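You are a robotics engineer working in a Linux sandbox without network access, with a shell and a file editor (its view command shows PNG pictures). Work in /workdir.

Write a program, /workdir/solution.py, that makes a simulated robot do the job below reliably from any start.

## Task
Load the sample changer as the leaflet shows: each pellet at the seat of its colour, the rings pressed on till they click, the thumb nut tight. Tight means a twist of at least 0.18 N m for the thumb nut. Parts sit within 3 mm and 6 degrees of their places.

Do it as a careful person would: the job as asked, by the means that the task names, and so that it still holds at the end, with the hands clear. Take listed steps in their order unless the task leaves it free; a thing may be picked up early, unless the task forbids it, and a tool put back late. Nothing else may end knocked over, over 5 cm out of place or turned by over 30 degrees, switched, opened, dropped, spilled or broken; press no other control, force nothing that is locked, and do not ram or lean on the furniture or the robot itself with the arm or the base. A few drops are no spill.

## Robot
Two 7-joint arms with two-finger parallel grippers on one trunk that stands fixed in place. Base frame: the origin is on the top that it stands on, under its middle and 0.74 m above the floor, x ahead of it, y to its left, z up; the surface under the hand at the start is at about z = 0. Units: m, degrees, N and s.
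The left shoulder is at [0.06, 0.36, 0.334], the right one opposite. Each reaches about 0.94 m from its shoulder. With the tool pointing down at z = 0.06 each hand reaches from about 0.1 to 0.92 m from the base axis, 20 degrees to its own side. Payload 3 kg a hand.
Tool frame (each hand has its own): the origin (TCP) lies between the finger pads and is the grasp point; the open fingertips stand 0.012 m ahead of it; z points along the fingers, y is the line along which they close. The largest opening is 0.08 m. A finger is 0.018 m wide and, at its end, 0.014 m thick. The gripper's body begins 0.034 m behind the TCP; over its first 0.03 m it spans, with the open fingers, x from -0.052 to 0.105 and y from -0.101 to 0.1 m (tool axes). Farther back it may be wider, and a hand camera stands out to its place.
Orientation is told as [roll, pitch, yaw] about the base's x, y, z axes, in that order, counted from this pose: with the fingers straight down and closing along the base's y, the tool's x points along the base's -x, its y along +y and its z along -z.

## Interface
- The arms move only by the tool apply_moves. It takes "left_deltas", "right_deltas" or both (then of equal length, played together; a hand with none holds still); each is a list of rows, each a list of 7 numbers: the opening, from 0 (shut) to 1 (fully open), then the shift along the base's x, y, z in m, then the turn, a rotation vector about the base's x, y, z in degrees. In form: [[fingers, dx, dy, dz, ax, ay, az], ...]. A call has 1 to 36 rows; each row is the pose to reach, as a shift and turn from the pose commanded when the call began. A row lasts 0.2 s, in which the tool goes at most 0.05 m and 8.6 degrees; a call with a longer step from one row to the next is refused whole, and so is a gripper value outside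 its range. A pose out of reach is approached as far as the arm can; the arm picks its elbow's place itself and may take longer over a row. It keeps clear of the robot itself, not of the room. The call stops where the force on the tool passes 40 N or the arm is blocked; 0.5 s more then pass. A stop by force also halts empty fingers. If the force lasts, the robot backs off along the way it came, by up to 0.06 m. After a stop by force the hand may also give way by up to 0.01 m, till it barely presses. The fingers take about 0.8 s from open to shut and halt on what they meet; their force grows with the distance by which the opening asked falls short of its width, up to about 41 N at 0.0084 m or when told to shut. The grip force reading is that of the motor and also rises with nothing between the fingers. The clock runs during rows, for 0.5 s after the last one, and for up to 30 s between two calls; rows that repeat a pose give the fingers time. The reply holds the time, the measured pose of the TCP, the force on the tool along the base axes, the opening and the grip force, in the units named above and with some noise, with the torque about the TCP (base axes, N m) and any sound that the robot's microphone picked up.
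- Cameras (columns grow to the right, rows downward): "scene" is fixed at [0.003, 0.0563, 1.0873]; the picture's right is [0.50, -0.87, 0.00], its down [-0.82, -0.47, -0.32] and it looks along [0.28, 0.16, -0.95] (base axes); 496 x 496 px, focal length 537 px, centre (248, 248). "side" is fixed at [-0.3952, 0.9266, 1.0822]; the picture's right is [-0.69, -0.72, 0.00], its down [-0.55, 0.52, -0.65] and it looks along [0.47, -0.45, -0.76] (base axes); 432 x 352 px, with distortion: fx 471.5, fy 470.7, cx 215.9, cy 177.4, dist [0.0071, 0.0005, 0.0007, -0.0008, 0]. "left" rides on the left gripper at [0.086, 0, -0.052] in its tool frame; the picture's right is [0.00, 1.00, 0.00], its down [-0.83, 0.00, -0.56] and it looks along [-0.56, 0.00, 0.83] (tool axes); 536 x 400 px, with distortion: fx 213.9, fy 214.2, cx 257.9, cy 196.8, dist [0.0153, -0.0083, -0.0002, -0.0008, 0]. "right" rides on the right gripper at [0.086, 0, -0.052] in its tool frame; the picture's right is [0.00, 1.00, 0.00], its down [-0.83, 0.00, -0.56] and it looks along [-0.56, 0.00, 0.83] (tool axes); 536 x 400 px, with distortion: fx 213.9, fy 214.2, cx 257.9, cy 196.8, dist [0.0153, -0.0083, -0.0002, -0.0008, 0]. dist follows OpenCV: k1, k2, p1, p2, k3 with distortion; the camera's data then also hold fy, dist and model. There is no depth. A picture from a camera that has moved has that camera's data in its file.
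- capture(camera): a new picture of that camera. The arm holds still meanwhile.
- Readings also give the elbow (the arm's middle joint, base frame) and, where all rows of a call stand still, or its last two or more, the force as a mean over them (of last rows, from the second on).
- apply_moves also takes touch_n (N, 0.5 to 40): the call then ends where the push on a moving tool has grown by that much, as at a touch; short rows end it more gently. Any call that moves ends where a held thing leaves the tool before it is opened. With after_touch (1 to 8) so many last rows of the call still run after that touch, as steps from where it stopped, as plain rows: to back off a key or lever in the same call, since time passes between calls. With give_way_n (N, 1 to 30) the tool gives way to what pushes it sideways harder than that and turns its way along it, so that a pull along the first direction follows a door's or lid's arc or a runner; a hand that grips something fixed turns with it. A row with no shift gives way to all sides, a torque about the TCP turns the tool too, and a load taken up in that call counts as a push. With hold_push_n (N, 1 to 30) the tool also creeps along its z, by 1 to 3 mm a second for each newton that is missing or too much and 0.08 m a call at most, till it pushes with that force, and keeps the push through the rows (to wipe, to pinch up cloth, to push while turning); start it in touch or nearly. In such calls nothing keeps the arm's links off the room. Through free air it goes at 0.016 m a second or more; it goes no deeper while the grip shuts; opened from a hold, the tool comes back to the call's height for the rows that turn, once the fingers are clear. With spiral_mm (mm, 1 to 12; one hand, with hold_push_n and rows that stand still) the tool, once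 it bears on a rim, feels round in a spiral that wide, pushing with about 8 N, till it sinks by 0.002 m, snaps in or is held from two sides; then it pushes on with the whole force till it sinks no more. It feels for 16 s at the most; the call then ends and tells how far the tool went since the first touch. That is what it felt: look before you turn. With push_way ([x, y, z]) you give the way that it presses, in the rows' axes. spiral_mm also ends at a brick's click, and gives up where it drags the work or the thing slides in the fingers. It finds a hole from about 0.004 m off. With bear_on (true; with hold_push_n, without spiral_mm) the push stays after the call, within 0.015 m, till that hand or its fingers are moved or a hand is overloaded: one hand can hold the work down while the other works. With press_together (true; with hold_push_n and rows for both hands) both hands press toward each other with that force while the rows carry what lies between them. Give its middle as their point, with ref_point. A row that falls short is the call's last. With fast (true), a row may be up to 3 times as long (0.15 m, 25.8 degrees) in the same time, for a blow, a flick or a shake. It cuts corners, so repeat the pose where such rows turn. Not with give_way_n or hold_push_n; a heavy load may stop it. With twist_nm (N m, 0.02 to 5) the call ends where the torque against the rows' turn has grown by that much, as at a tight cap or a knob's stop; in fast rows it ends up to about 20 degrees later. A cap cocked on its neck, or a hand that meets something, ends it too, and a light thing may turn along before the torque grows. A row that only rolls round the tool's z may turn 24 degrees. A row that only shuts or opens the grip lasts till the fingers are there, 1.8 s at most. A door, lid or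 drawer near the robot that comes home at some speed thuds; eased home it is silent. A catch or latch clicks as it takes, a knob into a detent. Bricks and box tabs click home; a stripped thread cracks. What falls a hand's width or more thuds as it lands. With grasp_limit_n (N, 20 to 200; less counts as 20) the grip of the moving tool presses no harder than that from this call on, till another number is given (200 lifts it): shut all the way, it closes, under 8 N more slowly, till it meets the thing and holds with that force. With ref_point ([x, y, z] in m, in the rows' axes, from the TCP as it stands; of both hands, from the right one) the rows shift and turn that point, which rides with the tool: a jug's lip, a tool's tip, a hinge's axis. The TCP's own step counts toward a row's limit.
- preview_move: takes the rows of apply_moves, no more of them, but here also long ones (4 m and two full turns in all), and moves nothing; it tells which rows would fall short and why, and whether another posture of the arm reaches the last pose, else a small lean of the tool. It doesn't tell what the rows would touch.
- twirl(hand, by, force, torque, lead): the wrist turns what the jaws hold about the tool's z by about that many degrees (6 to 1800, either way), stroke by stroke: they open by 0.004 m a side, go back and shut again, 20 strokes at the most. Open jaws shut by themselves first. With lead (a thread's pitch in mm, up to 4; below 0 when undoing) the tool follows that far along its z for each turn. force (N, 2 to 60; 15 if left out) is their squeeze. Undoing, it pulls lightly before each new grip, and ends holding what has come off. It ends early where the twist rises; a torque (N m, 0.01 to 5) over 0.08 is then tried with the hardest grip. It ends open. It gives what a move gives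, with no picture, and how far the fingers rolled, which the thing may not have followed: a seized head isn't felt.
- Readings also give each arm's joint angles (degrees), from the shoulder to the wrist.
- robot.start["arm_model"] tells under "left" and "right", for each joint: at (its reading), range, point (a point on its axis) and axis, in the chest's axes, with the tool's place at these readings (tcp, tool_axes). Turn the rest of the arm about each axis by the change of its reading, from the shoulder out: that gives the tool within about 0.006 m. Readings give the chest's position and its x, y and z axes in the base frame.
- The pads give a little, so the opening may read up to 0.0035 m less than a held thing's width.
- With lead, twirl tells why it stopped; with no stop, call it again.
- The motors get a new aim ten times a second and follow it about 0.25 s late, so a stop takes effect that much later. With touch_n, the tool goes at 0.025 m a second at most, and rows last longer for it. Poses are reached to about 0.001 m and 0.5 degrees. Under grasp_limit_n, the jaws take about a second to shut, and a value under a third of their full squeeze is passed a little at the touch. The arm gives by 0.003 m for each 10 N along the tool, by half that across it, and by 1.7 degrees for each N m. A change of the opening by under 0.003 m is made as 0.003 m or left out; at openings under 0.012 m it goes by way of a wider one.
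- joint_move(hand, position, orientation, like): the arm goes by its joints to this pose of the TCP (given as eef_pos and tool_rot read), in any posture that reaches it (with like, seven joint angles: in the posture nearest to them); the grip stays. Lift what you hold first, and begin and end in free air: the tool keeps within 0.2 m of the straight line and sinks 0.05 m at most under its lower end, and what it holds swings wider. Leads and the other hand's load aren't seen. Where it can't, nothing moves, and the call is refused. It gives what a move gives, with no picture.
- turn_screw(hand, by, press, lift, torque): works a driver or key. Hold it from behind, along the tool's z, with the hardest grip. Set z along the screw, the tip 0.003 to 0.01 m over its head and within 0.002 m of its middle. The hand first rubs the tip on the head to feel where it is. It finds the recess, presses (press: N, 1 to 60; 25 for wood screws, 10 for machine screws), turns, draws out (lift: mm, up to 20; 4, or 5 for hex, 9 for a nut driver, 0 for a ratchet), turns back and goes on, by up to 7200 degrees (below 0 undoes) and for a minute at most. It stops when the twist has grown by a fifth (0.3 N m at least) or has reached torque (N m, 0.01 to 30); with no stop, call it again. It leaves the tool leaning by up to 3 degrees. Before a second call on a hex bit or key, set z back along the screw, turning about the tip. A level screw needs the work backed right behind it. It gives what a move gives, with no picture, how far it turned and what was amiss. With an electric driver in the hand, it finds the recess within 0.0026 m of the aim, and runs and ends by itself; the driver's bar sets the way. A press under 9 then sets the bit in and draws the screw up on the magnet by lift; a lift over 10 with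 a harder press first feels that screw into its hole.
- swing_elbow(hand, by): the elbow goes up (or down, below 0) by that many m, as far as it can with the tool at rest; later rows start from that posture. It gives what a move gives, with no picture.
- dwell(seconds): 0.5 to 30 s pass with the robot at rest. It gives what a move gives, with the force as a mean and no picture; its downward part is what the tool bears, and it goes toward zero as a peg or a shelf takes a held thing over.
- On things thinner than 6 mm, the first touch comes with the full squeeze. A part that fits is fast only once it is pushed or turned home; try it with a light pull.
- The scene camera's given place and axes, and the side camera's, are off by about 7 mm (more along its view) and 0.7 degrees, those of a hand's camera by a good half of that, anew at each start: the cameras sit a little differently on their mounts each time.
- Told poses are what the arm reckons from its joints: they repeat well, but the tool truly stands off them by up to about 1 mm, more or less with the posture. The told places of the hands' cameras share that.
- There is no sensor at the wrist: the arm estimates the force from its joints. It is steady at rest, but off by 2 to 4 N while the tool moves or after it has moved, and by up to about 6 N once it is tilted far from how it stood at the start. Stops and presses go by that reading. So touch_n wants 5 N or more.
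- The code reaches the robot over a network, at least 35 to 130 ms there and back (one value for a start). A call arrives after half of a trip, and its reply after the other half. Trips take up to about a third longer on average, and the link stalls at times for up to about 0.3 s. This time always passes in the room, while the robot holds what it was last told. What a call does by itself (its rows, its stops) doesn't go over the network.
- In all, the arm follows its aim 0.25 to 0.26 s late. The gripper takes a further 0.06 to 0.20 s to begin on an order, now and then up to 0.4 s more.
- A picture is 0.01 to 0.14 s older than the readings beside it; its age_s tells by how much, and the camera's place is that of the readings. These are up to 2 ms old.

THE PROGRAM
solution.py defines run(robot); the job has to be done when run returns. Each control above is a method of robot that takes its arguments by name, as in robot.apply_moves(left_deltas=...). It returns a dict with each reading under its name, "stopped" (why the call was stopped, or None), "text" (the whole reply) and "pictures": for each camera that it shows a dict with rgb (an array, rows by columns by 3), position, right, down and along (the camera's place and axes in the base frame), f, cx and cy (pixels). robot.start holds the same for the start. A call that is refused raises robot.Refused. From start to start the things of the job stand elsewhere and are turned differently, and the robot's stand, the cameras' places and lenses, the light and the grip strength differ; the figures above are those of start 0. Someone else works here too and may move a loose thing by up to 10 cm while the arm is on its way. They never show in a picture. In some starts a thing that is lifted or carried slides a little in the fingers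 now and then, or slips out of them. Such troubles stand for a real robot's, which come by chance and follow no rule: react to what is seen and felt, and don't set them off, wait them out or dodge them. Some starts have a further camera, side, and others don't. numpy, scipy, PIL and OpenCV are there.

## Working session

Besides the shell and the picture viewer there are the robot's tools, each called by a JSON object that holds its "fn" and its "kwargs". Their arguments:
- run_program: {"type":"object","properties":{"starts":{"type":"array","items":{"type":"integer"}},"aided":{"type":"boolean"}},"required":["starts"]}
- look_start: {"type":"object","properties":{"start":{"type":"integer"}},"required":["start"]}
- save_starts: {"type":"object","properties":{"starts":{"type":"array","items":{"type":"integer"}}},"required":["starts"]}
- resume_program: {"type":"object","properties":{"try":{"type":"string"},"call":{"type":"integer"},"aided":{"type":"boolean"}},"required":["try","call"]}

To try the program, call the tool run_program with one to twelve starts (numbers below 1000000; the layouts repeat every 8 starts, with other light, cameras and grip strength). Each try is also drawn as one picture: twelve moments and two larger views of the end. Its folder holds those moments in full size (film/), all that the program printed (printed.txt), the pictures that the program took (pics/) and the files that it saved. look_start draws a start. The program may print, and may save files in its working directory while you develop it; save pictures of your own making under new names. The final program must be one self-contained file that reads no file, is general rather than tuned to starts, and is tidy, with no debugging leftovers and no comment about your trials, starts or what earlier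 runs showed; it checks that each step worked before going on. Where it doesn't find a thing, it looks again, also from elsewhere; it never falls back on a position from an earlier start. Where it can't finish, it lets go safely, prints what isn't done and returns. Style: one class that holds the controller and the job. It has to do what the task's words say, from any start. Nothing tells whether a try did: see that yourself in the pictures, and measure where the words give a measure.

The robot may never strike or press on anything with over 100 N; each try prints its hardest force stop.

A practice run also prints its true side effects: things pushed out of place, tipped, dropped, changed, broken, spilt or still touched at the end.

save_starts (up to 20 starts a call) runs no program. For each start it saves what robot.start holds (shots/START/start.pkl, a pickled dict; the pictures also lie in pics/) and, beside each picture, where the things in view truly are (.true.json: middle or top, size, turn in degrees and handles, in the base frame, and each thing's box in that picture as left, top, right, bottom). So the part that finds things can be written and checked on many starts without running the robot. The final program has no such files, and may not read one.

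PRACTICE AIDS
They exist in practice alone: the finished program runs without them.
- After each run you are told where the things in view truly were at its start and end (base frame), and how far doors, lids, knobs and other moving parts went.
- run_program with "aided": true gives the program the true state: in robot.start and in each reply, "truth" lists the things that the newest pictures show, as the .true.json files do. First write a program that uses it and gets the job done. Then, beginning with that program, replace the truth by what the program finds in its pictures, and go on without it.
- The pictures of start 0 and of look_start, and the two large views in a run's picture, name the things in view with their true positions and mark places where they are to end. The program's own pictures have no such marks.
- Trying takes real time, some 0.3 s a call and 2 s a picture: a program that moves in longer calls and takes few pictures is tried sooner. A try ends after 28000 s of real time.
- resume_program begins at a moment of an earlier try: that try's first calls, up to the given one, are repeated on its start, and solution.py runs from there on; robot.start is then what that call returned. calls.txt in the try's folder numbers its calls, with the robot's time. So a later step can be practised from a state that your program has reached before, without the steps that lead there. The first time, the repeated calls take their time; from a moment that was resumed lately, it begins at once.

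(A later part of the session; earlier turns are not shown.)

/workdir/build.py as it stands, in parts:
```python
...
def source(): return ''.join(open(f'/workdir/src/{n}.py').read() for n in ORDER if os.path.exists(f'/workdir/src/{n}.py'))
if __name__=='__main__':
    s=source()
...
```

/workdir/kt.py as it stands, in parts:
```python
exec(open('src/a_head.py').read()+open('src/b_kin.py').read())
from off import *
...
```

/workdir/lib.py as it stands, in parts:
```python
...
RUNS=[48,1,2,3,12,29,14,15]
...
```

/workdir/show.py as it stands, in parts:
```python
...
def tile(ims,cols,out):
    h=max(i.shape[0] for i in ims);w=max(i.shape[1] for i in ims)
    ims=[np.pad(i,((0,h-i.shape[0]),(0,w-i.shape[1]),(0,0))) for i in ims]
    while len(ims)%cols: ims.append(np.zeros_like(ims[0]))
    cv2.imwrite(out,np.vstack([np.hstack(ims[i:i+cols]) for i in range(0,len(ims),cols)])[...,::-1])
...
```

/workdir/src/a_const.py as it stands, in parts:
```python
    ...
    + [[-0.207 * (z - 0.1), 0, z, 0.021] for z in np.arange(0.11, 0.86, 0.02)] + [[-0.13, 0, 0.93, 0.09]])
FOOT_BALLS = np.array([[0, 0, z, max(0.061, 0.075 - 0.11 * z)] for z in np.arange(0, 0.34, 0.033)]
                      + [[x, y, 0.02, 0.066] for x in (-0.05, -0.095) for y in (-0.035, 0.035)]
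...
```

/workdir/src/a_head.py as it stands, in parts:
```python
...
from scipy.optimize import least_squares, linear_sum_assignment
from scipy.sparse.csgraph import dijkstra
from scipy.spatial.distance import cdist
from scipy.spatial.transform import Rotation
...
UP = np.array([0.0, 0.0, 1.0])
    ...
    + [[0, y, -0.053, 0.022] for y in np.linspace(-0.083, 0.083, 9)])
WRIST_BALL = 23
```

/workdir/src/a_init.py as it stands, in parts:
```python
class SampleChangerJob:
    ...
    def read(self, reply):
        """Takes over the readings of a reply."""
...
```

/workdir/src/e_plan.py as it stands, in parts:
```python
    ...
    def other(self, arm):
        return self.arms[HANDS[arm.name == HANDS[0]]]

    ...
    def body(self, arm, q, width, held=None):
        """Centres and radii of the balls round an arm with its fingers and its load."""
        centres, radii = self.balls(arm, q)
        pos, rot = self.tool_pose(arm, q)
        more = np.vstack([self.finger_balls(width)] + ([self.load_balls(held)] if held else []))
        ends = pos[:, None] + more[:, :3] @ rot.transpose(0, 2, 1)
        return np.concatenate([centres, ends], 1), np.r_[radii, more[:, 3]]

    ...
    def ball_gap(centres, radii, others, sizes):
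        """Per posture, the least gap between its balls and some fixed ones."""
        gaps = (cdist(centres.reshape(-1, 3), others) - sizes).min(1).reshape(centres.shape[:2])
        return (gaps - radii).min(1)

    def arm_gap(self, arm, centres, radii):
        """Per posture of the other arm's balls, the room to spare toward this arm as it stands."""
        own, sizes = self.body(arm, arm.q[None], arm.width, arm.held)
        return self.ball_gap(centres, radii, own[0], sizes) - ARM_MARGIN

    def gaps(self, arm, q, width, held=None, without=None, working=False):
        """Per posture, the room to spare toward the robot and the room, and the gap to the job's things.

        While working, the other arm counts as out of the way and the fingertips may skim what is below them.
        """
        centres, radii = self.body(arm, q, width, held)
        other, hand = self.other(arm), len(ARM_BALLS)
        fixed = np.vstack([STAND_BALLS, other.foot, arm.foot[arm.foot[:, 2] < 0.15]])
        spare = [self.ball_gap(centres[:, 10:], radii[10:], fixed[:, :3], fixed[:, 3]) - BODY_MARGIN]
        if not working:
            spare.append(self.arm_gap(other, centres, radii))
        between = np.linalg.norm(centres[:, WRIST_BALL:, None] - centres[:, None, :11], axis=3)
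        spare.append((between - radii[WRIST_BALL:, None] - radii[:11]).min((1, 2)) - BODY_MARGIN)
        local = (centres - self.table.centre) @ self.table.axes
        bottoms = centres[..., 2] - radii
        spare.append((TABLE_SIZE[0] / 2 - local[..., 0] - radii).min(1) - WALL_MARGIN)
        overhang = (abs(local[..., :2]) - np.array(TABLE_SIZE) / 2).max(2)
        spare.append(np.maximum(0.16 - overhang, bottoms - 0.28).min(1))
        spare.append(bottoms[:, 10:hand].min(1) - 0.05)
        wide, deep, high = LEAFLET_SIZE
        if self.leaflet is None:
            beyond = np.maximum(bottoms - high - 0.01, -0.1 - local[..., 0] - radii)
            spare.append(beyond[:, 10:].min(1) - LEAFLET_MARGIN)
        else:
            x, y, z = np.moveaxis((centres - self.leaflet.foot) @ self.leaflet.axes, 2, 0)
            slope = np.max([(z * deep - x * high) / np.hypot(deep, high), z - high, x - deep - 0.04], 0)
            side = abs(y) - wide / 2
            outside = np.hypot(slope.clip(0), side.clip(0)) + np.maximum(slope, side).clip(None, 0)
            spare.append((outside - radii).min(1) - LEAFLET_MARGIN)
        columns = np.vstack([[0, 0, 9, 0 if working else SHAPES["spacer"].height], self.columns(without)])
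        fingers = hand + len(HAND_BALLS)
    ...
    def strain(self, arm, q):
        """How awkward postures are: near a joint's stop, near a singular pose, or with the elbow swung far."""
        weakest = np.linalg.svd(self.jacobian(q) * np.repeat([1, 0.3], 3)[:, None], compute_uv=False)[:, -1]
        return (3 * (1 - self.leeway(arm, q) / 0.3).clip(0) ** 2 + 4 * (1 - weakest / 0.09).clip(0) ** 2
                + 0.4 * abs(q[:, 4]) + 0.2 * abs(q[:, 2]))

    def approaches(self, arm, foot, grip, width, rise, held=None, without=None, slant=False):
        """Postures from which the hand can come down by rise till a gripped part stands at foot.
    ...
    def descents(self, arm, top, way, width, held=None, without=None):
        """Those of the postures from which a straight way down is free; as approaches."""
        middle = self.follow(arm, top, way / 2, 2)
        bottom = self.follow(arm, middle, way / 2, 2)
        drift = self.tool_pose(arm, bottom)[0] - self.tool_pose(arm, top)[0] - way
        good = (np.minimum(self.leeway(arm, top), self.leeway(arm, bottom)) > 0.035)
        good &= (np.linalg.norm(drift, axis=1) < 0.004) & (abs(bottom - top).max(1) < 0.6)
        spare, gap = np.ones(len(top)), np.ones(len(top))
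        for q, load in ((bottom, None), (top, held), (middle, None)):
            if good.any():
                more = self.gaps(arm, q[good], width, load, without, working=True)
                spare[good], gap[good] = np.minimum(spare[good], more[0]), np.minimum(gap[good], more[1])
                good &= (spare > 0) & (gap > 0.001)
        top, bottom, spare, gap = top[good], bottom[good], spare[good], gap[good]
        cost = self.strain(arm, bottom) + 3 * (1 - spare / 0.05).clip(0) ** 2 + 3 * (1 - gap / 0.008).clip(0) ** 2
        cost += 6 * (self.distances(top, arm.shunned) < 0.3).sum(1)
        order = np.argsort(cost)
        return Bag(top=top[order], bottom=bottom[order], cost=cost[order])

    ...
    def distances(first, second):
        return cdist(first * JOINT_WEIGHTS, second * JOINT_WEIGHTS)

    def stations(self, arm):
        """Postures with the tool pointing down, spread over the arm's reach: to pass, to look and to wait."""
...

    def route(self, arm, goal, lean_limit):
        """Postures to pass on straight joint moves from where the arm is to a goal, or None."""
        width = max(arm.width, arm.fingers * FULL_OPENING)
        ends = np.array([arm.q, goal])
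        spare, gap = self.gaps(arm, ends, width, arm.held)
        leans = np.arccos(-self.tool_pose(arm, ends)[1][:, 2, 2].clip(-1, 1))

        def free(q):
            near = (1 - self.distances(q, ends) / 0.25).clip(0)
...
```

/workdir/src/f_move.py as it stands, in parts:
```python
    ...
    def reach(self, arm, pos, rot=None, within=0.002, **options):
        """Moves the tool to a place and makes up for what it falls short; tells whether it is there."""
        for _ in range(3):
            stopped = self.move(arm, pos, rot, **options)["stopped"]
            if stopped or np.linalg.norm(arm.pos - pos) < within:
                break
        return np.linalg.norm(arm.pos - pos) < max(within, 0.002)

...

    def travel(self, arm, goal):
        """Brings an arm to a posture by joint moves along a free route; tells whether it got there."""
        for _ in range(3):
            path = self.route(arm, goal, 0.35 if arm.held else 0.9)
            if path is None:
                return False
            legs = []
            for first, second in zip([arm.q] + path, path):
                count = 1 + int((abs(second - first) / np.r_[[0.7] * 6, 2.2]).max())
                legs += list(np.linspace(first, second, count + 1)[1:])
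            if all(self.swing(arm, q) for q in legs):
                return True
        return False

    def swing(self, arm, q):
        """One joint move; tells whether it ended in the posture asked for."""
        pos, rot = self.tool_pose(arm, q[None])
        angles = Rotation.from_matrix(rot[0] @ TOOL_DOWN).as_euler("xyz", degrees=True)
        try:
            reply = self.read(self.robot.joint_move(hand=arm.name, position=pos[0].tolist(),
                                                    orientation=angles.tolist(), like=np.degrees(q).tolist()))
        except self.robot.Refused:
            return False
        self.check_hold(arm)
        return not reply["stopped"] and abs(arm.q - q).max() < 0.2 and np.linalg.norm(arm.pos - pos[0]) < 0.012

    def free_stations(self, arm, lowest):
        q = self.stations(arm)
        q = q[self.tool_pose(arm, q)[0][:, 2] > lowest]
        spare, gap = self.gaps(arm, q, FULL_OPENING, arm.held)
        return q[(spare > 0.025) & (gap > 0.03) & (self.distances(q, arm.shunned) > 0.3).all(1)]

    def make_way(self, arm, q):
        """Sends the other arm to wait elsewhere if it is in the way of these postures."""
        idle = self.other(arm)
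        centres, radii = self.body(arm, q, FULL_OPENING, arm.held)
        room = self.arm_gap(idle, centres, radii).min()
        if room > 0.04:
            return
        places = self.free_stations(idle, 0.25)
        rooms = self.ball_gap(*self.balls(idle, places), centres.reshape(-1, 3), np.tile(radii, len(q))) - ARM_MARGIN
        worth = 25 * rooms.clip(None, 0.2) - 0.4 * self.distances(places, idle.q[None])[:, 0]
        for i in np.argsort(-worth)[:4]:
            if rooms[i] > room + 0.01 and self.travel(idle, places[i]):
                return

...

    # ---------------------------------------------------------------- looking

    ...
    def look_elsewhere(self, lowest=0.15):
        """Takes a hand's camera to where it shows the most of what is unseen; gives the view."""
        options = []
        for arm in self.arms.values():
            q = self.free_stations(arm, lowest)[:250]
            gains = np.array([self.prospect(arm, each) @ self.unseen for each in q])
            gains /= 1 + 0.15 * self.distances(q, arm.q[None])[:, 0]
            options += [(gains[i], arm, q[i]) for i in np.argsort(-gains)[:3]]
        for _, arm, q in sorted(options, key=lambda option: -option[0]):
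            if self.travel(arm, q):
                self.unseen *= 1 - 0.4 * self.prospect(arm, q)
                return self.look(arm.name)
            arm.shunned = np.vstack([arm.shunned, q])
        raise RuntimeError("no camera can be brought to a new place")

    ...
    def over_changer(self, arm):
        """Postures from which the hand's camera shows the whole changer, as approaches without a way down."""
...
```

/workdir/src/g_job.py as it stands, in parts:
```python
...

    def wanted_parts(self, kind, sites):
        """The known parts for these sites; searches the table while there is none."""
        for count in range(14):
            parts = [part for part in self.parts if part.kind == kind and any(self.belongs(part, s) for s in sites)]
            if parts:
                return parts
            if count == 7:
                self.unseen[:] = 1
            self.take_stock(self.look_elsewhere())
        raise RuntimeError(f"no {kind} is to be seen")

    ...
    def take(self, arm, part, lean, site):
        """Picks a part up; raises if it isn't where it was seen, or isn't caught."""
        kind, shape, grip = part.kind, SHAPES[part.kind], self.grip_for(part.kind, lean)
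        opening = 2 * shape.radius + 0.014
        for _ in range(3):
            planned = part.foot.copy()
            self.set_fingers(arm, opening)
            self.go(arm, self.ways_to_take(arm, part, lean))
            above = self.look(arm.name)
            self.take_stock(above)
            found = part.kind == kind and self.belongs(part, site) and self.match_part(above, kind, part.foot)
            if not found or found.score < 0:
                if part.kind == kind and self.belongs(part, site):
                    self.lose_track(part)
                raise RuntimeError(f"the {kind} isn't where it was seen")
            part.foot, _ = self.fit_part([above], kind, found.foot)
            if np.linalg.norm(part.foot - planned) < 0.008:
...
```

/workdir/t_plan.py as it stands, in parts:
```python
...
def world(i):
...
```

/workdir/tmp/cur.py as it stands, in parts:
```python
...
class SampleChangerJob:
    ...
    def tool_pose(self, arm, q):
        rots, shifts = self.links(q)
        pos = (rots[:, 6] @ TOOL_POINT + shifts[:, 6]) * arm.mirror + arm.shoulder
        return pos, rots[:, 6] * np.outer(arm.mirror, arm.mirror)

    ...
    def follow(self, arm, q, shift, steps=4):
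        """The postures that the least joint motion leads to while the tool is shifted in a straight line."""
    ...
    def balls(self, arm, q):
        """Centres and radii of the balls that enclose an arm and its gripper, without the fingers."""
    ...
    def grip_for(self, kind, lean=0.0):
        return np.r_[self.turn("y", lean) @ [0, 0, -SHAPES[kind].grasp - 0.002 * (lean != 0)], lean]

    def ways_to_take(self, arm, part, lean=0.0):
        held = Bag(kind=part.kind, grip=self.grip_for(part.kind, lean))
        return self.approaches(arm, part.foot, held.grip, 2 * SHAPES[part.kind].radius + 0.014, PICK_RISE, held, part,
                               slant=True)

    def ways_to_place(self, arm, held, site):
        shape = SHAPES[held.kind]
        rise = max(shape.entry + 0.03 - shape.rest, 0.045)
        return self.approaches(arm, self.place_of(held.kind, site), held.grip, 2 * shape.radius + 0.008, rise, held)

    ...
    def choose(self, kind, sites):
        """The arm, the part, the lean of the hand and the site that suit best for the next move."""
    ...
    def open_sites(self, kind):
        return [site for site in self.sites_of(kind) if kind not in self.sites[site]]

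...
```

```bash
cd /workdir && python - <<'EOF'
def sub(f,a,b):
    s=open(f).read(); assert s.count(a)==1,(f,a,s.count(a)); open(f,'w').write(s.replace(a,b))
s=open('src/e_plan.py').read()
i=s.index('    def route(')
s=s[:i]+'''    def passage(self, arm, ends, lean_limit):
        """A function that tells, per pair of postures, what share of the straight joint move between them is free.

        Near the given ends of a route, less room will do.
        """
        width = max(arm.width, arm.fingers * FULL_OPENING)
        spare, gap = self.gaps(arm, ends, width, arm.held)
        steepest = np.arccos(-self.tool_pose(arm, ends)[1][:, 2, 2].clip(-1, 1)).max() + lean_limit

        def free(q):
            near = (1 - self.distances(q, ends) / 0.3).clip(0)
            least_spare = 0.012 + (near * (spare - 0.016)).clip(None, 0).min(1)
            least_gap = 0.018 + (near * (gap - 0.022)).clip(None, 0).min(1)
            has_spare, has_gap = self.gaps(arm, q, width, arm.held)
            upright = -self.tool_pose(arm, q)[1][:, 2, 2] > np.cos(steepest)
            return (has_spare > least_spare) & (has_gap > least_gap) & upright

        def advance(first, second):
            first, way = np.broadcast_arrays(first, second - first)
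            steps = 0.025 / (np.linalg.norm(way * JOINT_WEIGHTS, axis=1) + 1e-9)
            shares, going = np.zeros(len(way)), np.arange(len(way))
            while len(going):
                ahead = (shares[going, None] + steps[going, None] * np.arange(1, 9)).clip(0, 1)
                q = first[going, None] + ahead[..., None] * way[going, None]
                passed = free(q.reshape(-1, 7)).reshape(-1, 8).cumprod(1)
                shares[going] = np.maximum(shares[going], (ahead * passed).max(1))
                going = going[(passed[:, -1] > 0) & (shares[going] < 1)]
            return shares

        return advance

    def waypoints(self, arm, trees, effort):
        """Postures to grow the search trees toward: first the goals, then detours over the direct way, then any."""
        start, goal = trees[0].q[0], trees[1].q[0]
        if effort == 0:
            return trees[1].q[:4]
        if effort < 3:
            line = np.linspace(start, goal, 5)
            line = np.vstack([line, np.c_[line[1:4, :6], [start[6], start[6], goal[6]]]])
            return np.vstack([self.follow(arm, line, rise * effort ** 2 * UP, 6) for rise in (0.03, 0.06)])
        grown = np.vstack([self.random.choice(tree.q, 7) for tree in trees])
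        grown = self.follow(arm, grown + self.random.normal(0, 0.25, grown.shape), 0.05 * UP)
        return np.vstack([grown, self.random.choice(self.stations(arm), 12), self.random.uniform(
            arm.low, arm.high, (3, 7))])

    def route(self, arm, goals, costs, lean_limit, patience):
        """Postures to pass on straight joint moves to one of some goals, the cheapest first; or None."""
        advance = self.passage(arm, np.vstack([arm.q, goals]), lean_limit)
        trees = [Bag(q=arm.q[None], parent=[-1], cost=np.zeros(1)), Bag(q=goals, parent=[-1] * len(goals), cost=costs)]
        for effort in range(patience):
            targets = self.waypoints(arm, trees, effort).clip(arm.low + 0.04, arm.high - 0.04)
            tips = {}
            for side in (0, 1) if effort % 2 == 0 else (1, 0):
                tree = trees[side]
                near = (self.distances(targets, tree.q) + (0.9 if effort < 3 else 0.05) * tree.cost).argmin(1)
                shares = advance(tree.q[near], targets)
                targets = tree.q[near] + shares[:, None] * (targets - tree.q[near])
                lengths = np.linalg.norm((targets - tree.q[near]) * JOINT_WEIGHTS, axis=1)
                tips[side] = len(tree.q) + np.arange(len(targets))
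                tree.q, tree.cost = np.vstack([tree.q, targets]), np.r_[tree.cost, tree.cost[near] + lengths + 0.05]
                tree.parent += list(near)
            if (shares == 1).any():
                best = np.where(shares == 1, trees[0].cost[tips[0]] + trees[1].cost[tips[1]], np.inf).argmin()
                halves = [self.branch(trees[side], tips[side][best]) for side in (0, 1)]
                path = halves[0][::-1] + halves[1][1:]
                return self.shortened(self.shortened(path[::-1], advance)[::-1], advance)[1:]
        return None

    @staticmethod
    def branch(tree, node):
        """The postures from a node of a search tree back to its root."""
        path = []
        while node >= 0:
            path.append(tree.q[node])
            node = tree.parent[node]
        return path

    @staticmethod
    def shortened(path, advance):
        """A path with its corners cut."""
        kept, rest = [path[0]], np.array(path[1:])
        while len(rest):
            skip = np.flatnonzero(advance(kept[-1], rest) == 1).max(initial=0)
            corner = rest[skip]
            rest = rest[skip + 1:]
            if len(rest):
                beyond = np.linspace(corner, rest[0], 6)[:-1]
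                corner = beyond[np.flatnonzero(advance(kept[-1], beyond) == 1).max(initial=0)]
            kept.append(corner)
        return kept
'''
s=s.replace('''        spare.append(np.maximum(0.16 - overhang, bottoms - 0.28).min(1))
''','''        spare.append(np.maximum(0.16 - overhang, np.minimum(bottoms - 0.28, 0.5 - overhang)).min(1))
''')
open('src/e_plan.py','w').write(s)
sub('src/a_head.py','from scipy.sparse.csgraph import dijkstra\n','')

s=open('src/f_move.py').read()
i=s.index('    def travel('); j=s.index('    def swing(')
s=s[:i]+'''    def travel(self, arm, goals, costs):
        """Brings an arm by joint moves to one of some postures, a cheap one if it can; tells whether it got there."""
        picked = []
        costs = costs + 0.5 * self.distances(goals, arm.q[None])[:, 0]
        for i in np.argsort(costs):
            if len(picked) < 16 and (self.distances(goals[i:i + 1], goals[picked]) > 0.25).all():
                picked.append(i)
        goals, costs = goals[picked], 2 * costs[picked] - self.distances(goals[picked], arm.q[None])[:, 0]
        for _ in range(3 if picked else 0):
            good = costs < costs[0] + 3
            path = (self.route(arm, goals[good], costs[good], 0.35 if arm.held else 0.7, 14)
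                    or self.route(arm, goals, costs, 1.0, 50))
            if path is None:
                return False
            legs = []
            for first, second in zip([arm.q] + path, path):
                count = 1 + int((abs(second - first) / np.r_[[0.7] * 6, 2.2]).max())
                legs += list(np.linspace(first, second, count + 1)[1:])
            if all(self.swing(arm, q) for q in legs):
                return True
            costs = costs + 4 * (self.distances(goals, path[-1][None])[:, 0] < 0.3)
            goals, costs = goals[np.argsort(costs)], np.sort(costs)
        return False

'''+s[j:]
i=s.index('    def make_way('); j=s.index('    # ---------------------------------------------------------------- looking')
s=s[:i]+'''    def rest(self, arm):
        """Sends an arm to wait, high up and away from the changer and the other arm's reach."""
        q = self.free_stations(arm, 0.26)
        shoulder = self.other(arm).shoulder
        busy = np.linspace(shoulder, np.r_[self.changer.pose[:2], 0.15], 5)
        busy = np.vstack([busy, busy + 0.3 * UP, np.linspace(shoulder, [0, 0, 0.3], 3)])
        centres, radii = self.balls(arm, np.vstack([arm.q, q]))
        room = self.ball_gap(centres[:, 13:], radii[13:], busy, 0).clip(None, 0.36)
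        if room[0] < room.max() - 0.04 or arm.pos[2] < 0.24:
            self.travel(arm, q, 25 * (0.36 - room[1:]) + 0.5 * self.strain(arm, q))

    def go(self, arm, ways):
        """Brings an arm to the upper end of one of the best of some approaches."""
        idle = self.other(arm)
        for attempt in range(2 if len(ways.cost) else 0):
            best = (ways.cost + 0.5 * self.distances(ways.top, arm.q[None])[:, 0]).argmin()
            sweep = np.vstack([np.linspace(arm.q, ways.top[best], 6), ways.bottom[best]])
            if attempt or self.arm_gap(idle, *self.body(arm, sweep, FULL_OPENING, arm.held)).min() < 0.05:
                self.rest(idle)
            clear = np.minimum(*(self.arm_gap(idle, *self.body(arm, q, arm.width, arm.held))
                                 for q in (ways.top, ways.bottom))) > 0
            if self.travel(arm, ways.top[clear], ways.cost[clear]):
                return
        arm.shunned = np.vstack([arm.shunned, ways.top[:8]])
        raise RuntimeError(f"the {arm.name} arm finds no free way")

'''+s[j:]
s=s.replace('''            if self.travel(arm, q):
                self.unseen''','''            if self.travel(arm, q[None], np.zeros(1)):
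                self.unseen''')
open('src/f_move.py','w').write(s)
EOF
cat > t_route.py <<'EOF'
from t_plan import *
class Kin:
    Refused=ZeroDivisionError
def kin(J):
    J.legs=0;J.len=0
    def swing(arm,q):
        J.len+=abs(q-arm.q).max();J.legs+=1;arm.q=q;p,r=J.tool_pose(arm,q[None]);arm.pos,arm.rot=p[0],r[0];J.zs.append(p[0,2]);return True
    J.swing=swing;J.zs=[]
    r0=J.route;J.fails=0
    def route(*a):
        r=r0(*a);J.fails+=r is None;return r
    J.route=route
for i in [RUNS[int(a)] for a in sys.argv[1:]] or RUNS:
    J=world(i);kin(J);t0=time.time();out=[]
    J.bare=np.ones(len(J.cells),bool);J.unseen=np.ones(len(J.cells))
    def look_elsewhere(*a): raise RuntimeError('none')
    J.look_elsewhere=look_elsewhere
    for a in J.arms.values():
        J.swing(a,J.follow(a,a.q[None],(0.34-a.pos[2])*UP)[0])
    for a in J.arms.values(): J.go(a,J.over_changer(a))
    for kind in SHAPES:
        while J.open_sites(kind):
            t=time.time();J.legs=J.fails=0;site=J.open_sites(kind)[0];part=None
            try:
                arm,part,lean,site=J.choose(kind,J.open_sites(kind))
                arm.width=2*SHAPES[kind].radius+.014;arm.fingers=arm.width/.08
                J.go(arm,J.ways_to_take(arm,part,lean))
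                J.parts=[p for p in J.parts if p is not part];arm.held=Bag(kind=kind,grip=J.grip_for(kind,lean));arm.fingers=0;arm.width-=.014
                w=J.ways_to_place(arm,arm.held,site);J.zs=[0]
                if len(w.cost) and not(kind=='nut' and lean): J.go(arm,w);r=''
                else: r='RELAY'
                out.append('%s%s%s:%d%s z%.0f %.0fs%s'%(kind[:2],arm.name[0].upper(),'%+d'%np.degrees(lean*1.001) if lean else '',J.legs,'f'*J.fails,100*max(J.zs),time.time()-t,r))
            except RuntimeError as e: out.append('!!%s %s %s'%(kind,e,part and part.foot))
            for a in J.arms.values(): a.held=None
            J.sites[site].append(kind)
    print('L%d'%(i%8),'%.0fs len %.0f'%(time.time()-t0,J.len),' | '.join(out),flush=True)
EOF
(python t_route.py 0 1 2 3 > tmp/r1.txt 2>&1 & python t_route.py 4 5 6 7 > tmp/r2.txt 2>&1; wait); cat tmp/r1.txt tmp/r2.txt | cut -c1-700
```

```text
Traceback (most recent call last):
  File "/workdir/t_route.py", line 25, in <module>
    arm,part,lean,site=J.choose(kind,J.open_sites(kind))
                       ~~~~~~~~^^^^^^^^^^^^^^^^^^^^^^^^^
  File "/workdir/tmp/cur.py", line 1348, in choose
    + 3 * (0.1 - part.score).clip(0) / 0.1 for part in parts] for arm in arms])
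          ^^^^^^^^^^^^^^^^^^^^^^^
AttributeError: 'float' object has no attribute 'clip'
Traceback (most recent call last):
  File "/workdir/t_route.py", line 25, in <module>
    arm,part,lean,site=J.choose(kind,J.open_sites(kind))
                       ~~~~~~~~^^^^^^^^^^^^^^^^^^^^^^^^^
  File "/workdir/tmp/cur.py", line 1348, in choose
    + 3 * (0.1 - part.score).clip(0) / 0.1 for part in parts] for arm in arms])
          ^^^^^^^^^^^^^^^^^^^^^^^
AttributeError: 'float' object has no attribute 'clip'
```

```bash
cd /workdir && sed -i 's|3 \* (0.1 - part.score).clip(0) / 0.1|30 * max(0.1 - part.score, 0)|' src/g_job.py && export OMP_NUM_THREADS=1 OPENBLAS_NUM_THREADS=1; (python t_route.py 0 1 2 3 > tmp/r1.txt 2>&1 & sleep 1; python t_route.py 4 5 6 7 > tmp/r2.txt 2>&1; wait); cat tmp/r1.txt tmp/r2.txt | cut -c1-700
```

```text
L0 17s len 68 cuL:8 z9 1s | cuL:5 z9 1s | cuL:10 z11 1s | cuR-30:11 z10 1s | cuL+15:11 z10 1s | peR:9 z11 2s | peL:8 z11 1s | peL:9 z11 1s | peL:2 z0 0sRELAY | peL:1 z0 0sRELAY | riR:8 z64 1s | !!ring the right arm finds no free way [0.088 0.202 0.   ] | riR:5 z13 1s | riR:10 z11 1s | !!ring the right arm finds no free way [0.088 0.202 0.   ] | spR:2 z15 0s | coR:3 z14 1s | nuR:9 z14 1s
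L1 23s len 64 !!cup the left arm finds no free way [ 0.135 -0.211  0.   ] | !!cup the left arm finds no free way [ 0.135 -0.211  0.   ] | !!cup the left arm finds no free way [ 0.135 -0.211  0.   ] | !!cup the left arm finds no free way [ 0.135 -0.211  0.   ] | cuL:7 z12 1s | peL:5 z11 2s | peL:5 z16 1s | peL:5 z11 1s | peL:9 z11 2s | peL:10 z12 1s | riR:8 z17 1s | riR:6 z20 1s | riR:9 z12 1s | riR:3 z10 1s | riR:4 z0 0sRELAY | spL:8 z15 1s | coR:15 z17 2s | nuR:9f z16 1s
L2 25s len 63 cuR:4 z9 2s | cuL:9 z17 1s | cuL:6 z16 1s | cuL:5 z10 1s | cuL:8f z14 1s | peL:7 z11 2s | peL:4 z21 2s | peL:6 z17 1s | peL:8 z11 1s | peL:9 z11 1s | riR:11 z15 2s | !!ring the right arm finds no free way [0.148 0.212 0.   ] | !!ring the right arm finds no free way [0.148 0.212 0.   ] | !!ring the right arm finds no free way [0.148 0.212 0.   ] | !!ring the right arm finds no free way [0.148 0.212 0.   ] | spR:4 z15 1s | coR:5 z15 1s | nuR:11f z25 2s
L3 21s len 53 cuL:8 z45 2s | cuL:4 z9 1s | cuL:5 z17 1s | cuL:4 z16 1s | cuR:12 z12 1s | peL:10 z44 2s | peL:2 z11 1s | peL:6 z34 1s | peL:6 z19 1s | peL:8 z11 1s | riR:12 z15 2s | riR:6 z14 1s | !!ring the right arm finds no free way [0.202 0.324 0.   ] | !!ring the right arm finds no free way [0.202 0.324 0.   ] | !!ring the right arm finds no free way [0.202 0.324 0.   ] | spR:3 z15 1s | coR:5 z15 1s | nuR-45:2 z0 1sRELAY
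L4 21s len 58 cuL:8 z47 2s | cuL:5 z18 1s | cuL:6 z17 1s | cuL:7 z9 1s | cuL:3 z14 1s | peL:8 z11 2s | peL:5 z18 1s | peL:4 z11 1s | peL:7f z15 1s | peL:10 z11 1s | riR:11 z10 1s | !!ring the right arm finds no free way [0.134 0.221 0.   ] | !!ring the right arm finds no free way [0.134 0.221 0.   ] | !!ring the right arm finds no free way [0.134 0.221 0.   ] | !!ring the right arm finds no free way [0.042 0.201 0.   ] | spR:3 z15 0s | coR:5 z15 1s | nuR:10f z15 2s
L5 21s len 60 !!cup the left arm finds no free way [ 0.099 -0.168  0.   ] | !!cup the left arm finds no free way [ 0.099 -0.168  0.   ] | !!cup the left arm finds no free way [ 0.149 -0.243  0.   ] | !!cup the left arm finds no free way [ 0.099 -0.168  0.   ] | !!cup the left arm finds no free way [ 0.099 -0.168  0.   ] | peL:4 z11 1s | peL:5 z11 1s | peL:11f z12 2s | peR+15:7 z11 1s | peR:7 z13 1s | riR:4 z10 2s | riR:6 z24 1s | riR:7 z10 1s | riR:10 z12 1s | riR:3 z10 0s | spL:11 z15 1s | coR:8 z24 1s | nuR:4 z18 1s
L6 22s len 61 cuL:8 z15 2s | cuL:9 z10 1s | cuL:2 z9 1s | cuL:4 z14 1s | cuL:7 z0 1sRELAY | peR:7 z45 2s | peR:5 z17 1s | peL:11 z11 1s | peL:8f z12 2s | peL:8f z11 1s | !!ring the right arm finds no free way [0.113 0.196 0.   ] | !!ring the right arm finds no free way [0.113 0.196 0.   ] | !!ring the right arm finds no free way [0.113 0.196 0.   ] | !!ring the right arm finds no free way [0.113 0.196 0.   ] | riR:4 z10 1s | spR:3 z15 1s | coR:5 z15 1s | nuR:14 z29 2s
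L7 21s len 48 cuR:4 z9 2s | cuL:7 z39 1s | cuL:5 z17 1s | cuL:6 z17 1s | cuL:6 z13 1s | peL:3 z11 2s | peL:2 z11 1s | peL:4 z19 1s | peL:8 z11 1s | peL:8 z24 1s | riR:8 z14 1s | !!ring the right arm finds no free way [0.148 0.251 0.   ] | !!ring the right arm finds no free way [0.148 0.251 0.   ] | !!ring the right arm finds no free way [0.148 0.251 0.   ] | !!ring the right arm finds no free way [0.148 0.251 0.   ] | spR:4 z15 1s | coR:4 z15 1s | nuR:10 z15 1s
```

```bash
cd /workdir && python - <<'EOF'
def sub(f,a,b):
    s=open(f).read(); assert s.count(a)==1,(f,a,s.count(a)); open(f,'w').write(s.replace(a,b))
E='src/e_plan.py';F='src/f_move.py';G='src/g_job.py'
sub('src/a_head.py','max(0.061, 0.075 - 0.11 * z)','max(0.064, 0.075 - 0.11 * z)')
sub('src/a_head.py','WRIST_BALL = 23','ELBOW_BALL, WRIST_BALL = 10, 23')
sub(E,'''        own, sizes = self.body(arm, arm.q[None], arm.width, arm.held)
        return self.ball_gap(centres, radii, own[0], sizes) - ARM_MARGIN
''','''        own, sizes = self.body(arm, arm.q[None], arm.width, arm.held)
        return self.ball_gap(centres, radii, own[0], self.padded(sizes))

    @staticmethod
    def padded(radii):
        """The radii of an arm's balls with the room that the other arm leaves round them."""
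        return radii + np.where(np.arange(len(radii)) < ELBOW_BALL, BODY_MARGIN, ARM_MARGIN)
''')
s=open(E).read()
s=s.replace('centres[:, 10:], radii[10:]','centres[:, ELBOW_BALL:], radii[ELBOW_BALL:]').replace('bottoms[:, 10:hand]','bottoms[:, ELBOW_BALL:hand]').replace('beyond[:, 10:]','beyond[:, ELBOW_BALL:]')
s=s.replace('def passage(self, arm, ends, lean_limit)','def passage(self, arm, ends, slack)').replace('lean_limit, patience','slack, patience').replace('np.vstack([arm.q, goals]), lean_limit)','np.vstack([arm.q, goals]), slack)')
s=s.replace('''        Near the given ends of a route, less room will do.
''','''        Near the given ends of a route, less room will do. The slack is how much more than there the tool may lean;
        it also limits how high a part is carried.
''')
s=s.replace('''        steepest = np.arccos(-self.tool_pose(arm, ends)[1][:, 2, 2].clip(-1, 1)).max() + lean_limit
''','''        pos, rot = self.tool_pose(arm, ends)
        steepest = np.arccos(-rot[:, 2, 2].clip(-1, 1)).max() + slack
        highest = pos[:, 2].max() + (0.6 * slack ** 2 if arm.held else 1)
''')
s=s.replace('''            upright = -self.tool_pose(arm, q)[1][:, 2, 2] > np.cos(steepest)
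            return (has_spare > least_spare) & (has_gap > least_gap) & upright
''','''            pos, rot = self.tool_pose(arm, q)
            modest = (-rot[:, 2, 2] > np.cos(steepest)) & (pos[:, 2] < highest)
            return (has_spare > least_spare) & (has_gap > least_gap) & modest
''')
open(E,'w').write(s)
s=open(F).read()
i=s.index('    def rest('); j=s.index('    # ---------------------------------------------------------------- looking')
s=s[:i]+'''    def make_way(self, arm, needed):
        """Sends the other arm to wait high up, away from the changer and from some postures that this one needs."""
        idle = self.other(arm)
        q = np.vstack([idle.q, self.free_stations(idle, 0.26)])
        centres, radii = self.balls(idle, q)
        busy = np.linspace(arm.shoulder, np.r_[self.changer.pose[:2], 0.15], 5)
        busy = np.vstack([busy, busy + 0.3 * UP, np.linspace(arm.shoulder, [0, 0, 0.3], 3)])
        room = self.ball_gap(centres[:, ELBOW_BALL:], radii[ELBOW_BALL:], busy, 0)
        own, sizes = self.body(arm, needed, FULL_OPENING, arm.held)
        spare = self.ball_gap(centres, self.padded(radii), own.reshape(-1, 3), np.tile(sizes, len(needed)))
        costs = 25 * (0.3 - room).clip(0) + 200 * (0.04 - spare).clip(0) + 0.5 * self.strain(idle, q)
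        if costs[0] > costs.min() + 1.5 or spare[0] < min(0.015, spare.max() - 0.005):
            self.travel(idle, q[1:], costs[1:])

    def go(self, arm, ways):
        """Brings an arm to the upper end of one of the best of some approaches."""
        idle = self.other(arm)
        costs = ways.cost + 0.5 * self.distances(ways.top, arm.q[None])[:, 0]
        for attempt in range(3 if len(costs) else 0):
            best = costs.argmin()
            ends = np.array([ways.top[best], ways.bottom[best]])
            sweep = np.vstack([np.linspace(arm.q, ends[0], 6), ends[1]])
            if attempt or self.arm_gap(idle, *self.body(arm, sweep, FULL_OPENING, arm.held)).min() < 0.04:
                self.make_way(arm, ends)
            clear = np.minimum(*(self.arm_gap(idle, *self.body(arm, q, arm.width, arm.held))
                                 for q in (ways.top, ways.bottom))) > 0
            if self.travel(arm, ways.top[clear], ways.cost[clear]):
                return
            costs += 5 * (self.distances(ways.top, ends[:1])[:, 0] < 0.6)
        arm.shunned = np.vstack([arm.shunned, ways.top])
        raise RuntimeError(f"the {arm.name} arm finds no free way")

'''+s[j:]
open(F,'w').write(s)
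sub(E,"cost += 6 * (self.distances(top, arm.shunned) < 0.3).sum(1)","cost += 6 * (self.distances(top, arm.shunned) < 0.3).any(1)")
sub(G,'''            self.go(arm, self.ways_to_take(arm, part, lean))
''','''            self.go(arm, self.ways_on_to(arm, part, lean, site))
''')
sub(G,'''    def wanted_parts(''','''    def ways_on_to(self, arm, part, lean, site):
        """The ways to take a part, with the cost of going on from each to its site."""
        ways = self.ways_to_take(arm, part, lean)
        later = self.ways_to_place(arm, Bag(kind=part.kind, grip=self.grip_for(part.kind, lean)), site)
        ways.cost += (self.distances(ways.top, later.top) + later.cost).min(1, initial=12)
        return ways

    def wanted_parts(''')
EOF
sed -i 's/J.ways_to_take(arm,part,lean))/J.ways_on_to(arm,part,lean,site))/' t_route.py
export OMP_NUM_THREADS=1 OPENBLAS_NUM_THREADS=1; (python t_route.py 0 1 2 3 > tmp/r1.txt 2>&1 & sleep 1; python t_route.py 4 5 6 7 > tmp/r2.txt 2>&1; wait); cat tmp/r1.txt tmp/r2.txt | cut -c1-700
```

```text
Traceback (most recent call last):
  File "/workdir/t_route.py", line 27, in <module>
    J.go(arm,J.ways_on_to(arm,part,lean,site))
             ^^^^^^^^^^^^
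AttributeError: 'SampleChangerJob' object has no attribute 'ways_on_to'
Traceback (most recent call last):
  File "/workdir/t_route.py", line 27, in <module>
    J.go(arm,J.ways_on_to(arm,part,lean,site))
             ^^^^^^^^^^^^
AttributeError: 'SampleChangerJob' object has no attribute 'ways_on_to'Traceback (most recent call last):
  File "<stdin>", line 4, in <module>
  File "<stdin>", line 2, in sub
AssertionError: ('src/a_head.py', 'max(0.061, 0.075 - 0.11 * z)', 0)
```

```bash
cd /workdir && cat > ed.py <<'EOF'
import glob,re
def _files(): return sorted(glob.glob('/workdir/src/*.py'))
def sub(a,b,n=1):
    hits=[(f,open(f).read()) for f in _files()]; hits=[(f,s) for f,s in hits if a in s]
    c=sum(s.count(a) for f,s in hits)
    if c==0 or (n and c!=n): print('!!!! SUB FAILED',c,repr(a[:90])); return
    for f,s in hits: open(f,'w').write(s.replace(a,b))
def _find(name):
    for f in _files():
        s=open(f).read(); m=re.search(r'^(    @staticmethod\n)?    def %s\(.*?(?=^    (?:@|def |# ---)|^def |\Z)'%name,s,re.S|re.M)
        if m: return f,s,m
    raise KeyError(name)
def setdef(name,code):
    f,s,m=_find(name); tail=re.search(r'\n*$',m.group(0)).group(0)
    open(f,'w').write(s[:m.start()]+(code.strip('\n')+tail if code.strip() else '')+s[m.end():])
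def after(name,code):
    f,s,m=_find(name); body=m.group(0); tail=re.search(r'\n*$',body).group(0)
    open(f,'w').write(s[:m.start()]+body.rstrip('\n')+'\n\n'+code.strip('\n')+tail+s[m.end():])
if __name__=='__main__':
    import sys
    for n in sys.argv[1:]: print(_find(n)[2].group(0),end='')
EOF
python - <<'EOF'
from ed import *
sub('max(0.061, 0.075 - 0.11 * z)','max(0.064, 0.075 - 0.11 * z)')
sub('WRIST_BALL = 23','ELBOW_BALL, WRIST_BALL = 10, 23')
sub('''        return self.ball_gap(centres, radii, own[0], sizes) - ARM_MARGIN
''','''        return self.ball_gap(centres, radii, own[0], self.padded(sizes))

    @staticmethod
    def padded(radii):
        """The radii of an arm's balls with the room that the other arm leaves round them."""
        return radii + np.where(np.arange(len(radii)) < ELBOW_BALL, BODY_MARGIN, ARM_MARGIN)
''')
sub('centres[:, 10:], radii[10:]','centres[:, ELBOW_BALL:], radii[ELBOW_BALL:]');sub('bottoms[:, 10:hand]','bottoms[:, ELBOW_BALL:hand]');sub('beyond[:, 10:]','beyond[:, ELBOW_BALL:]')
sub('def passage(self, arm, ends, lean_limit)','def passage(self, arm, ends, slack)');sub('lean_limit, patience','slack, patience');sub('np.vstack([arm.q, goals]), lean_limit)','np.vstack([arm.q, goals]), slack)')
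sub('''        Near the given ends of a route, less room will do.
''','''        Near the given ends of a route, less room will do. The slack is how much more than there the tool may lean;
        it also limits how high a part is carried.
''')
sub('''        steepest = np.arccos(-self.tool_pose(arm, ends)[1][:, 2, 2].clip(-1, 1)).max() + lean_limit
''','''        pos, rot = self.tool_pose(arm, ends)
        steepest = np.arccos(-rot[:, 2, 2].clip(-1, 1)).max() + slack
        highest = pos[:, 2].max() + (0.6 * slack ** 2 if arm.held else 1)
''')
sub('''            upright = -self.tool_pose(arm, q)[1][:, 2, 2] > np.cos(steepest)
            return (has_spare > least_spare) & (has_gap > least_gap) & upright
''','''            pos, rot = self.tool_pose(arm, q)
            modest = (-rot[:, 2, 2] > np.cos(steepest)) & (pos[:, 2] < highest)
            return (has_spare > least_spare) & (has_gap > least_gap) & modest
''')
setdef('rest','''
    def make_way(self, arm, needed):
        """Sends the other arm to wait high up, away from the changer and from some postures that this one needs."""
        idle = self.other(arm)
        q = np.vstack([idle.q, self.free_stations(idle, 0.26)])
        centres, radii = self.balls(idle, q)
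        busy = np.linspace(arm.shoulder, np.r_[self.changer.pose[:2], 0.15], 5)
        busy = np.vstack([busy, busy + 0.3 * UP, np.linspace(arm.shoulder, [0, 0, 0.3], 3)])
        room = self.ball_gap(centres[:, ELBOW_BALL:], radii[ELBOW_BALL:], busy, 0)
        own, sizes = self.body(arm, needed, FULL_OPENING, arm.held)
        spare = self.ball_gap(centres, self.padded(radii), own.reshape(-1, 3), np.tile(sizes, len(needed)))
        costs = 25 * (0.3 - room).clip(0) + 200 * (0.04 - spare).clip(0) + 0.5 * self.strain(idle, q)
        if costs[0] > costs.min() + 1.5 or spare[0] < min(0.015, spare.max() - 0.005):
            self.travel(idle, q[1:], costs[1:])
''')
setdef('go','''
    def go(self, arm, ways):
        """Brings an arm to the upper end of one of the best of some approaches."""
        idle = self.other(arm)
        costs = ways.cost + 0.5 * self.distances(ways.top, arm.q[None])[:, 0]
        for attempt in range(3 if len(costs) else 0):
            best = costs.argmin()
            ends = np.array([ways.top[best], ways.bottom[best]])
            sweep = np.vstack([np.linspace(arm.q, ends[0], 6), ends[1]])
            if attempt or self.arm_gap(idle, *self.body(arm, sweep, FULL_OPENING, arm.held)).min() < 0.04:
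                self.make_way(arm, ends)
            clear = np.minimum(*(self.arm_gap(idle, *self.body(arm, q, arm.width, arm.held))
                                 for q in (ways.top, ways.bottom))) > 0
            if self.travel(arm, ways.top[clear], ways.cost[clear]):
                return
            costs += 5 * (self.distances(ways.top, ends[:1])[:, 0] < 0.6)
        arm.shunned = np.vstack([arm.shunned, ways.top])
        raise RuntimeError(f"the {arm.name} arm finds no free way")
''')
sub("cost += 6 * (self.distances(top, arm.shunned) < 0.3).sum(1)","cost += 6 * (self.distances(top, arm.shunned) < 0.3).any(1)")
sub('''            self.go(arm, self.ways_to_take(arm, part, lean))
''','''            self.go(arm, self.ways_on_to(arm, part, lean, site))
''')
after('ways_to_place','''
    def ways_on_to(self, arm, part, lean, site):
        """The ways to take a part, with the cost of going on from each to its site."""
        ways = self.ways_to_take(arm, part, lean)
        later = self.ways_to_place(arm, Bag(kind=part.kind, grip=self.grip_for(part.kind, lean)), site)
        ways.cost += (self.distances(ways.top, later.top) + later.cost).min(1, initial=12)
        return ways
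''')
EOF
cat > rt.sh <<'EOF'
export OMP_NUM_THREADS=1 OPENBLAS_NUM_THREADS=1; (python t_route.py 0 1 2 3 > tmp/r1.txt 2>&1 & sleep 1; python t_route.py 4 5 6 7 > tmp/r2.txt 2>&1; wait); cat tmp/r1.txt tmp/r2.txt | cut -c1-${1:-600}
EOF
bash rt.sh
```

```text
L0 22s len 76 cuL:8 z9 2s | cuL:5 z9 1s | cuL:10 z10 1s | cuR-30:8 z10 1s | cuL+15:10 z10 1s | peR:11 z11 2s | peL:5f z35 2s | peL:8 z11 1s | peL:2 z0 1sRELAY | peL:1 z0 0sRELAY | riR:8 z64 1s | riR:4 z10 1s | riR:6 z15 1s | riR:15 z38 1s | riR-45:7 z12 1s | spR:3 z15 1s | coR:3 z14 1s | nuR:9 z14 1s
L1 33s len 84 cuL:7 z9 1s | cuL:9 z15 1s | cuL:7 z10 1s | cuL:4 z9 1s | cuL-45:18ffff z56 8s | peL:5 z11 2s | peL:4 z11 1s | peL:4 z11 1s | peL:9f z12 2s | peL:10f z33 1s | riR:7 z10 2s | riR:7 z16 2s | riR:9 z14 1s | riR:4 z10 1s | riR:4 z0 0sRELAY | spL:11 z46 1s | coR:7f z22 2s | nuR:9f z18 1s
L2 35s len 78 cuR:4 z9 2s | cuL:9 z16 3s | cuL:6 z13 1s | cuL:8 z10 1s | cuL:8f z14 1s | peL:7 z11 2s | peL:5 z12 2s | peL:2 z11 2s | peL:8f z15 2s | peL:10 z11 1s | riR:9 z15 2s | riR:6 z10 1s | riR:4 z11 1s | riL+15:15f z53 4s | riR-30:6 z11 2s | spR:4 z15 1s | coR:5 z15 1s | nuR:12 z19 2s
L3 31s len 73 cuL:6 z45 3s | cuL:3 z9 1s | cuL:5 z16 2s | cuL:4 z16 1s | cuR-15:9 z10 1s | peL:7 z11 2s | peL:2 z11 2s | peL:6 z17 2s | peL:6 z18 1s | peL:8 z11 1s | riR:9 z15 2s | riR:6 z14 1s | riR:6 z10 1s | riR-15:8 z12 2s | riL-45:12f z45 3s | spR:7 z15 1s | coR:5 z15 1s | nuR-45:2 z0 2sRELAY
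L4 30s len 67 cuL:6 z40 2s | cuL:5 z11 2s | cuL:3 z9 1s | cuL:5f z18 1s | cuL:7 z14 1s | peL:7 z11 2s | peL:5 z17 2s | peL:5 z11 2s | peL:11 z11 2s | peL:9 z11 1s | riR:9 z10 2s | riR:4 z10 1s | riR:7 z15 1s | riR:6 z14 1s | riR-30:6 z12 2s | spR:3 z15 1s | coR:5 z15 1s | nuR:12f z18 3s
L5 33s len 79 cuL:9f z47 2s | cuL:5f z15 2s | cuL+30:5 z10 2s | cuR-45:16f z40 4s | cuL+15:11 z11 2s | peL:4 z11 2s | peL:8 z50 2s | peL:4 z11 1s | peR+15:8 z11 2s | peR:8 z13 1s | riR:5 z10 2s | riR:4 z11 1s | riR:5 z10 1s | riR:9 z14 1s | riR:3 z10 1s | spL:10 z15 1s | coR:7 z20 1s | nuR:4 z18 1s
L6 37s len 82 cuL:7 z9 2s | cuL:5 z10 1s | cuL:8 z9 1s | cuL:5 z15 1s | cuL:5 z0 1sRELAY | peR:3 z11 2s | peR:6 z36 2s | peL:10 z11 2s | peL:9 z11 1s | peL:9 z11 1s | riR:12 z14 2s | riR:4 z10 1s | riR+15:5 z11 2s | riL+15:10 z11 2s | riR-30:18ffff z59 8s | spR:7 z44 1s | coR:5 z14 1s | nuR:11f z35 3s
L7 32s len 69 cuR:6 z9 2s | cuL:7 z31 2s | cuL:6 z17 2s | cuL:6 z15 1s | cuL:6 z13 1s | peL:2 z11 2s | peL:2 z11 2s | peL:5 z18 2s | peL:8 z11 1s | peL:8 z17 1s | riR:7 z14 2s | riR:6 z10 1s | riR:13f z17 3s | riR+15:5 z11 2s | riL-45:8 z11 2s | spR:6 z15 1s | coR:4 z15 1s | nuR:10 z14 1s
```

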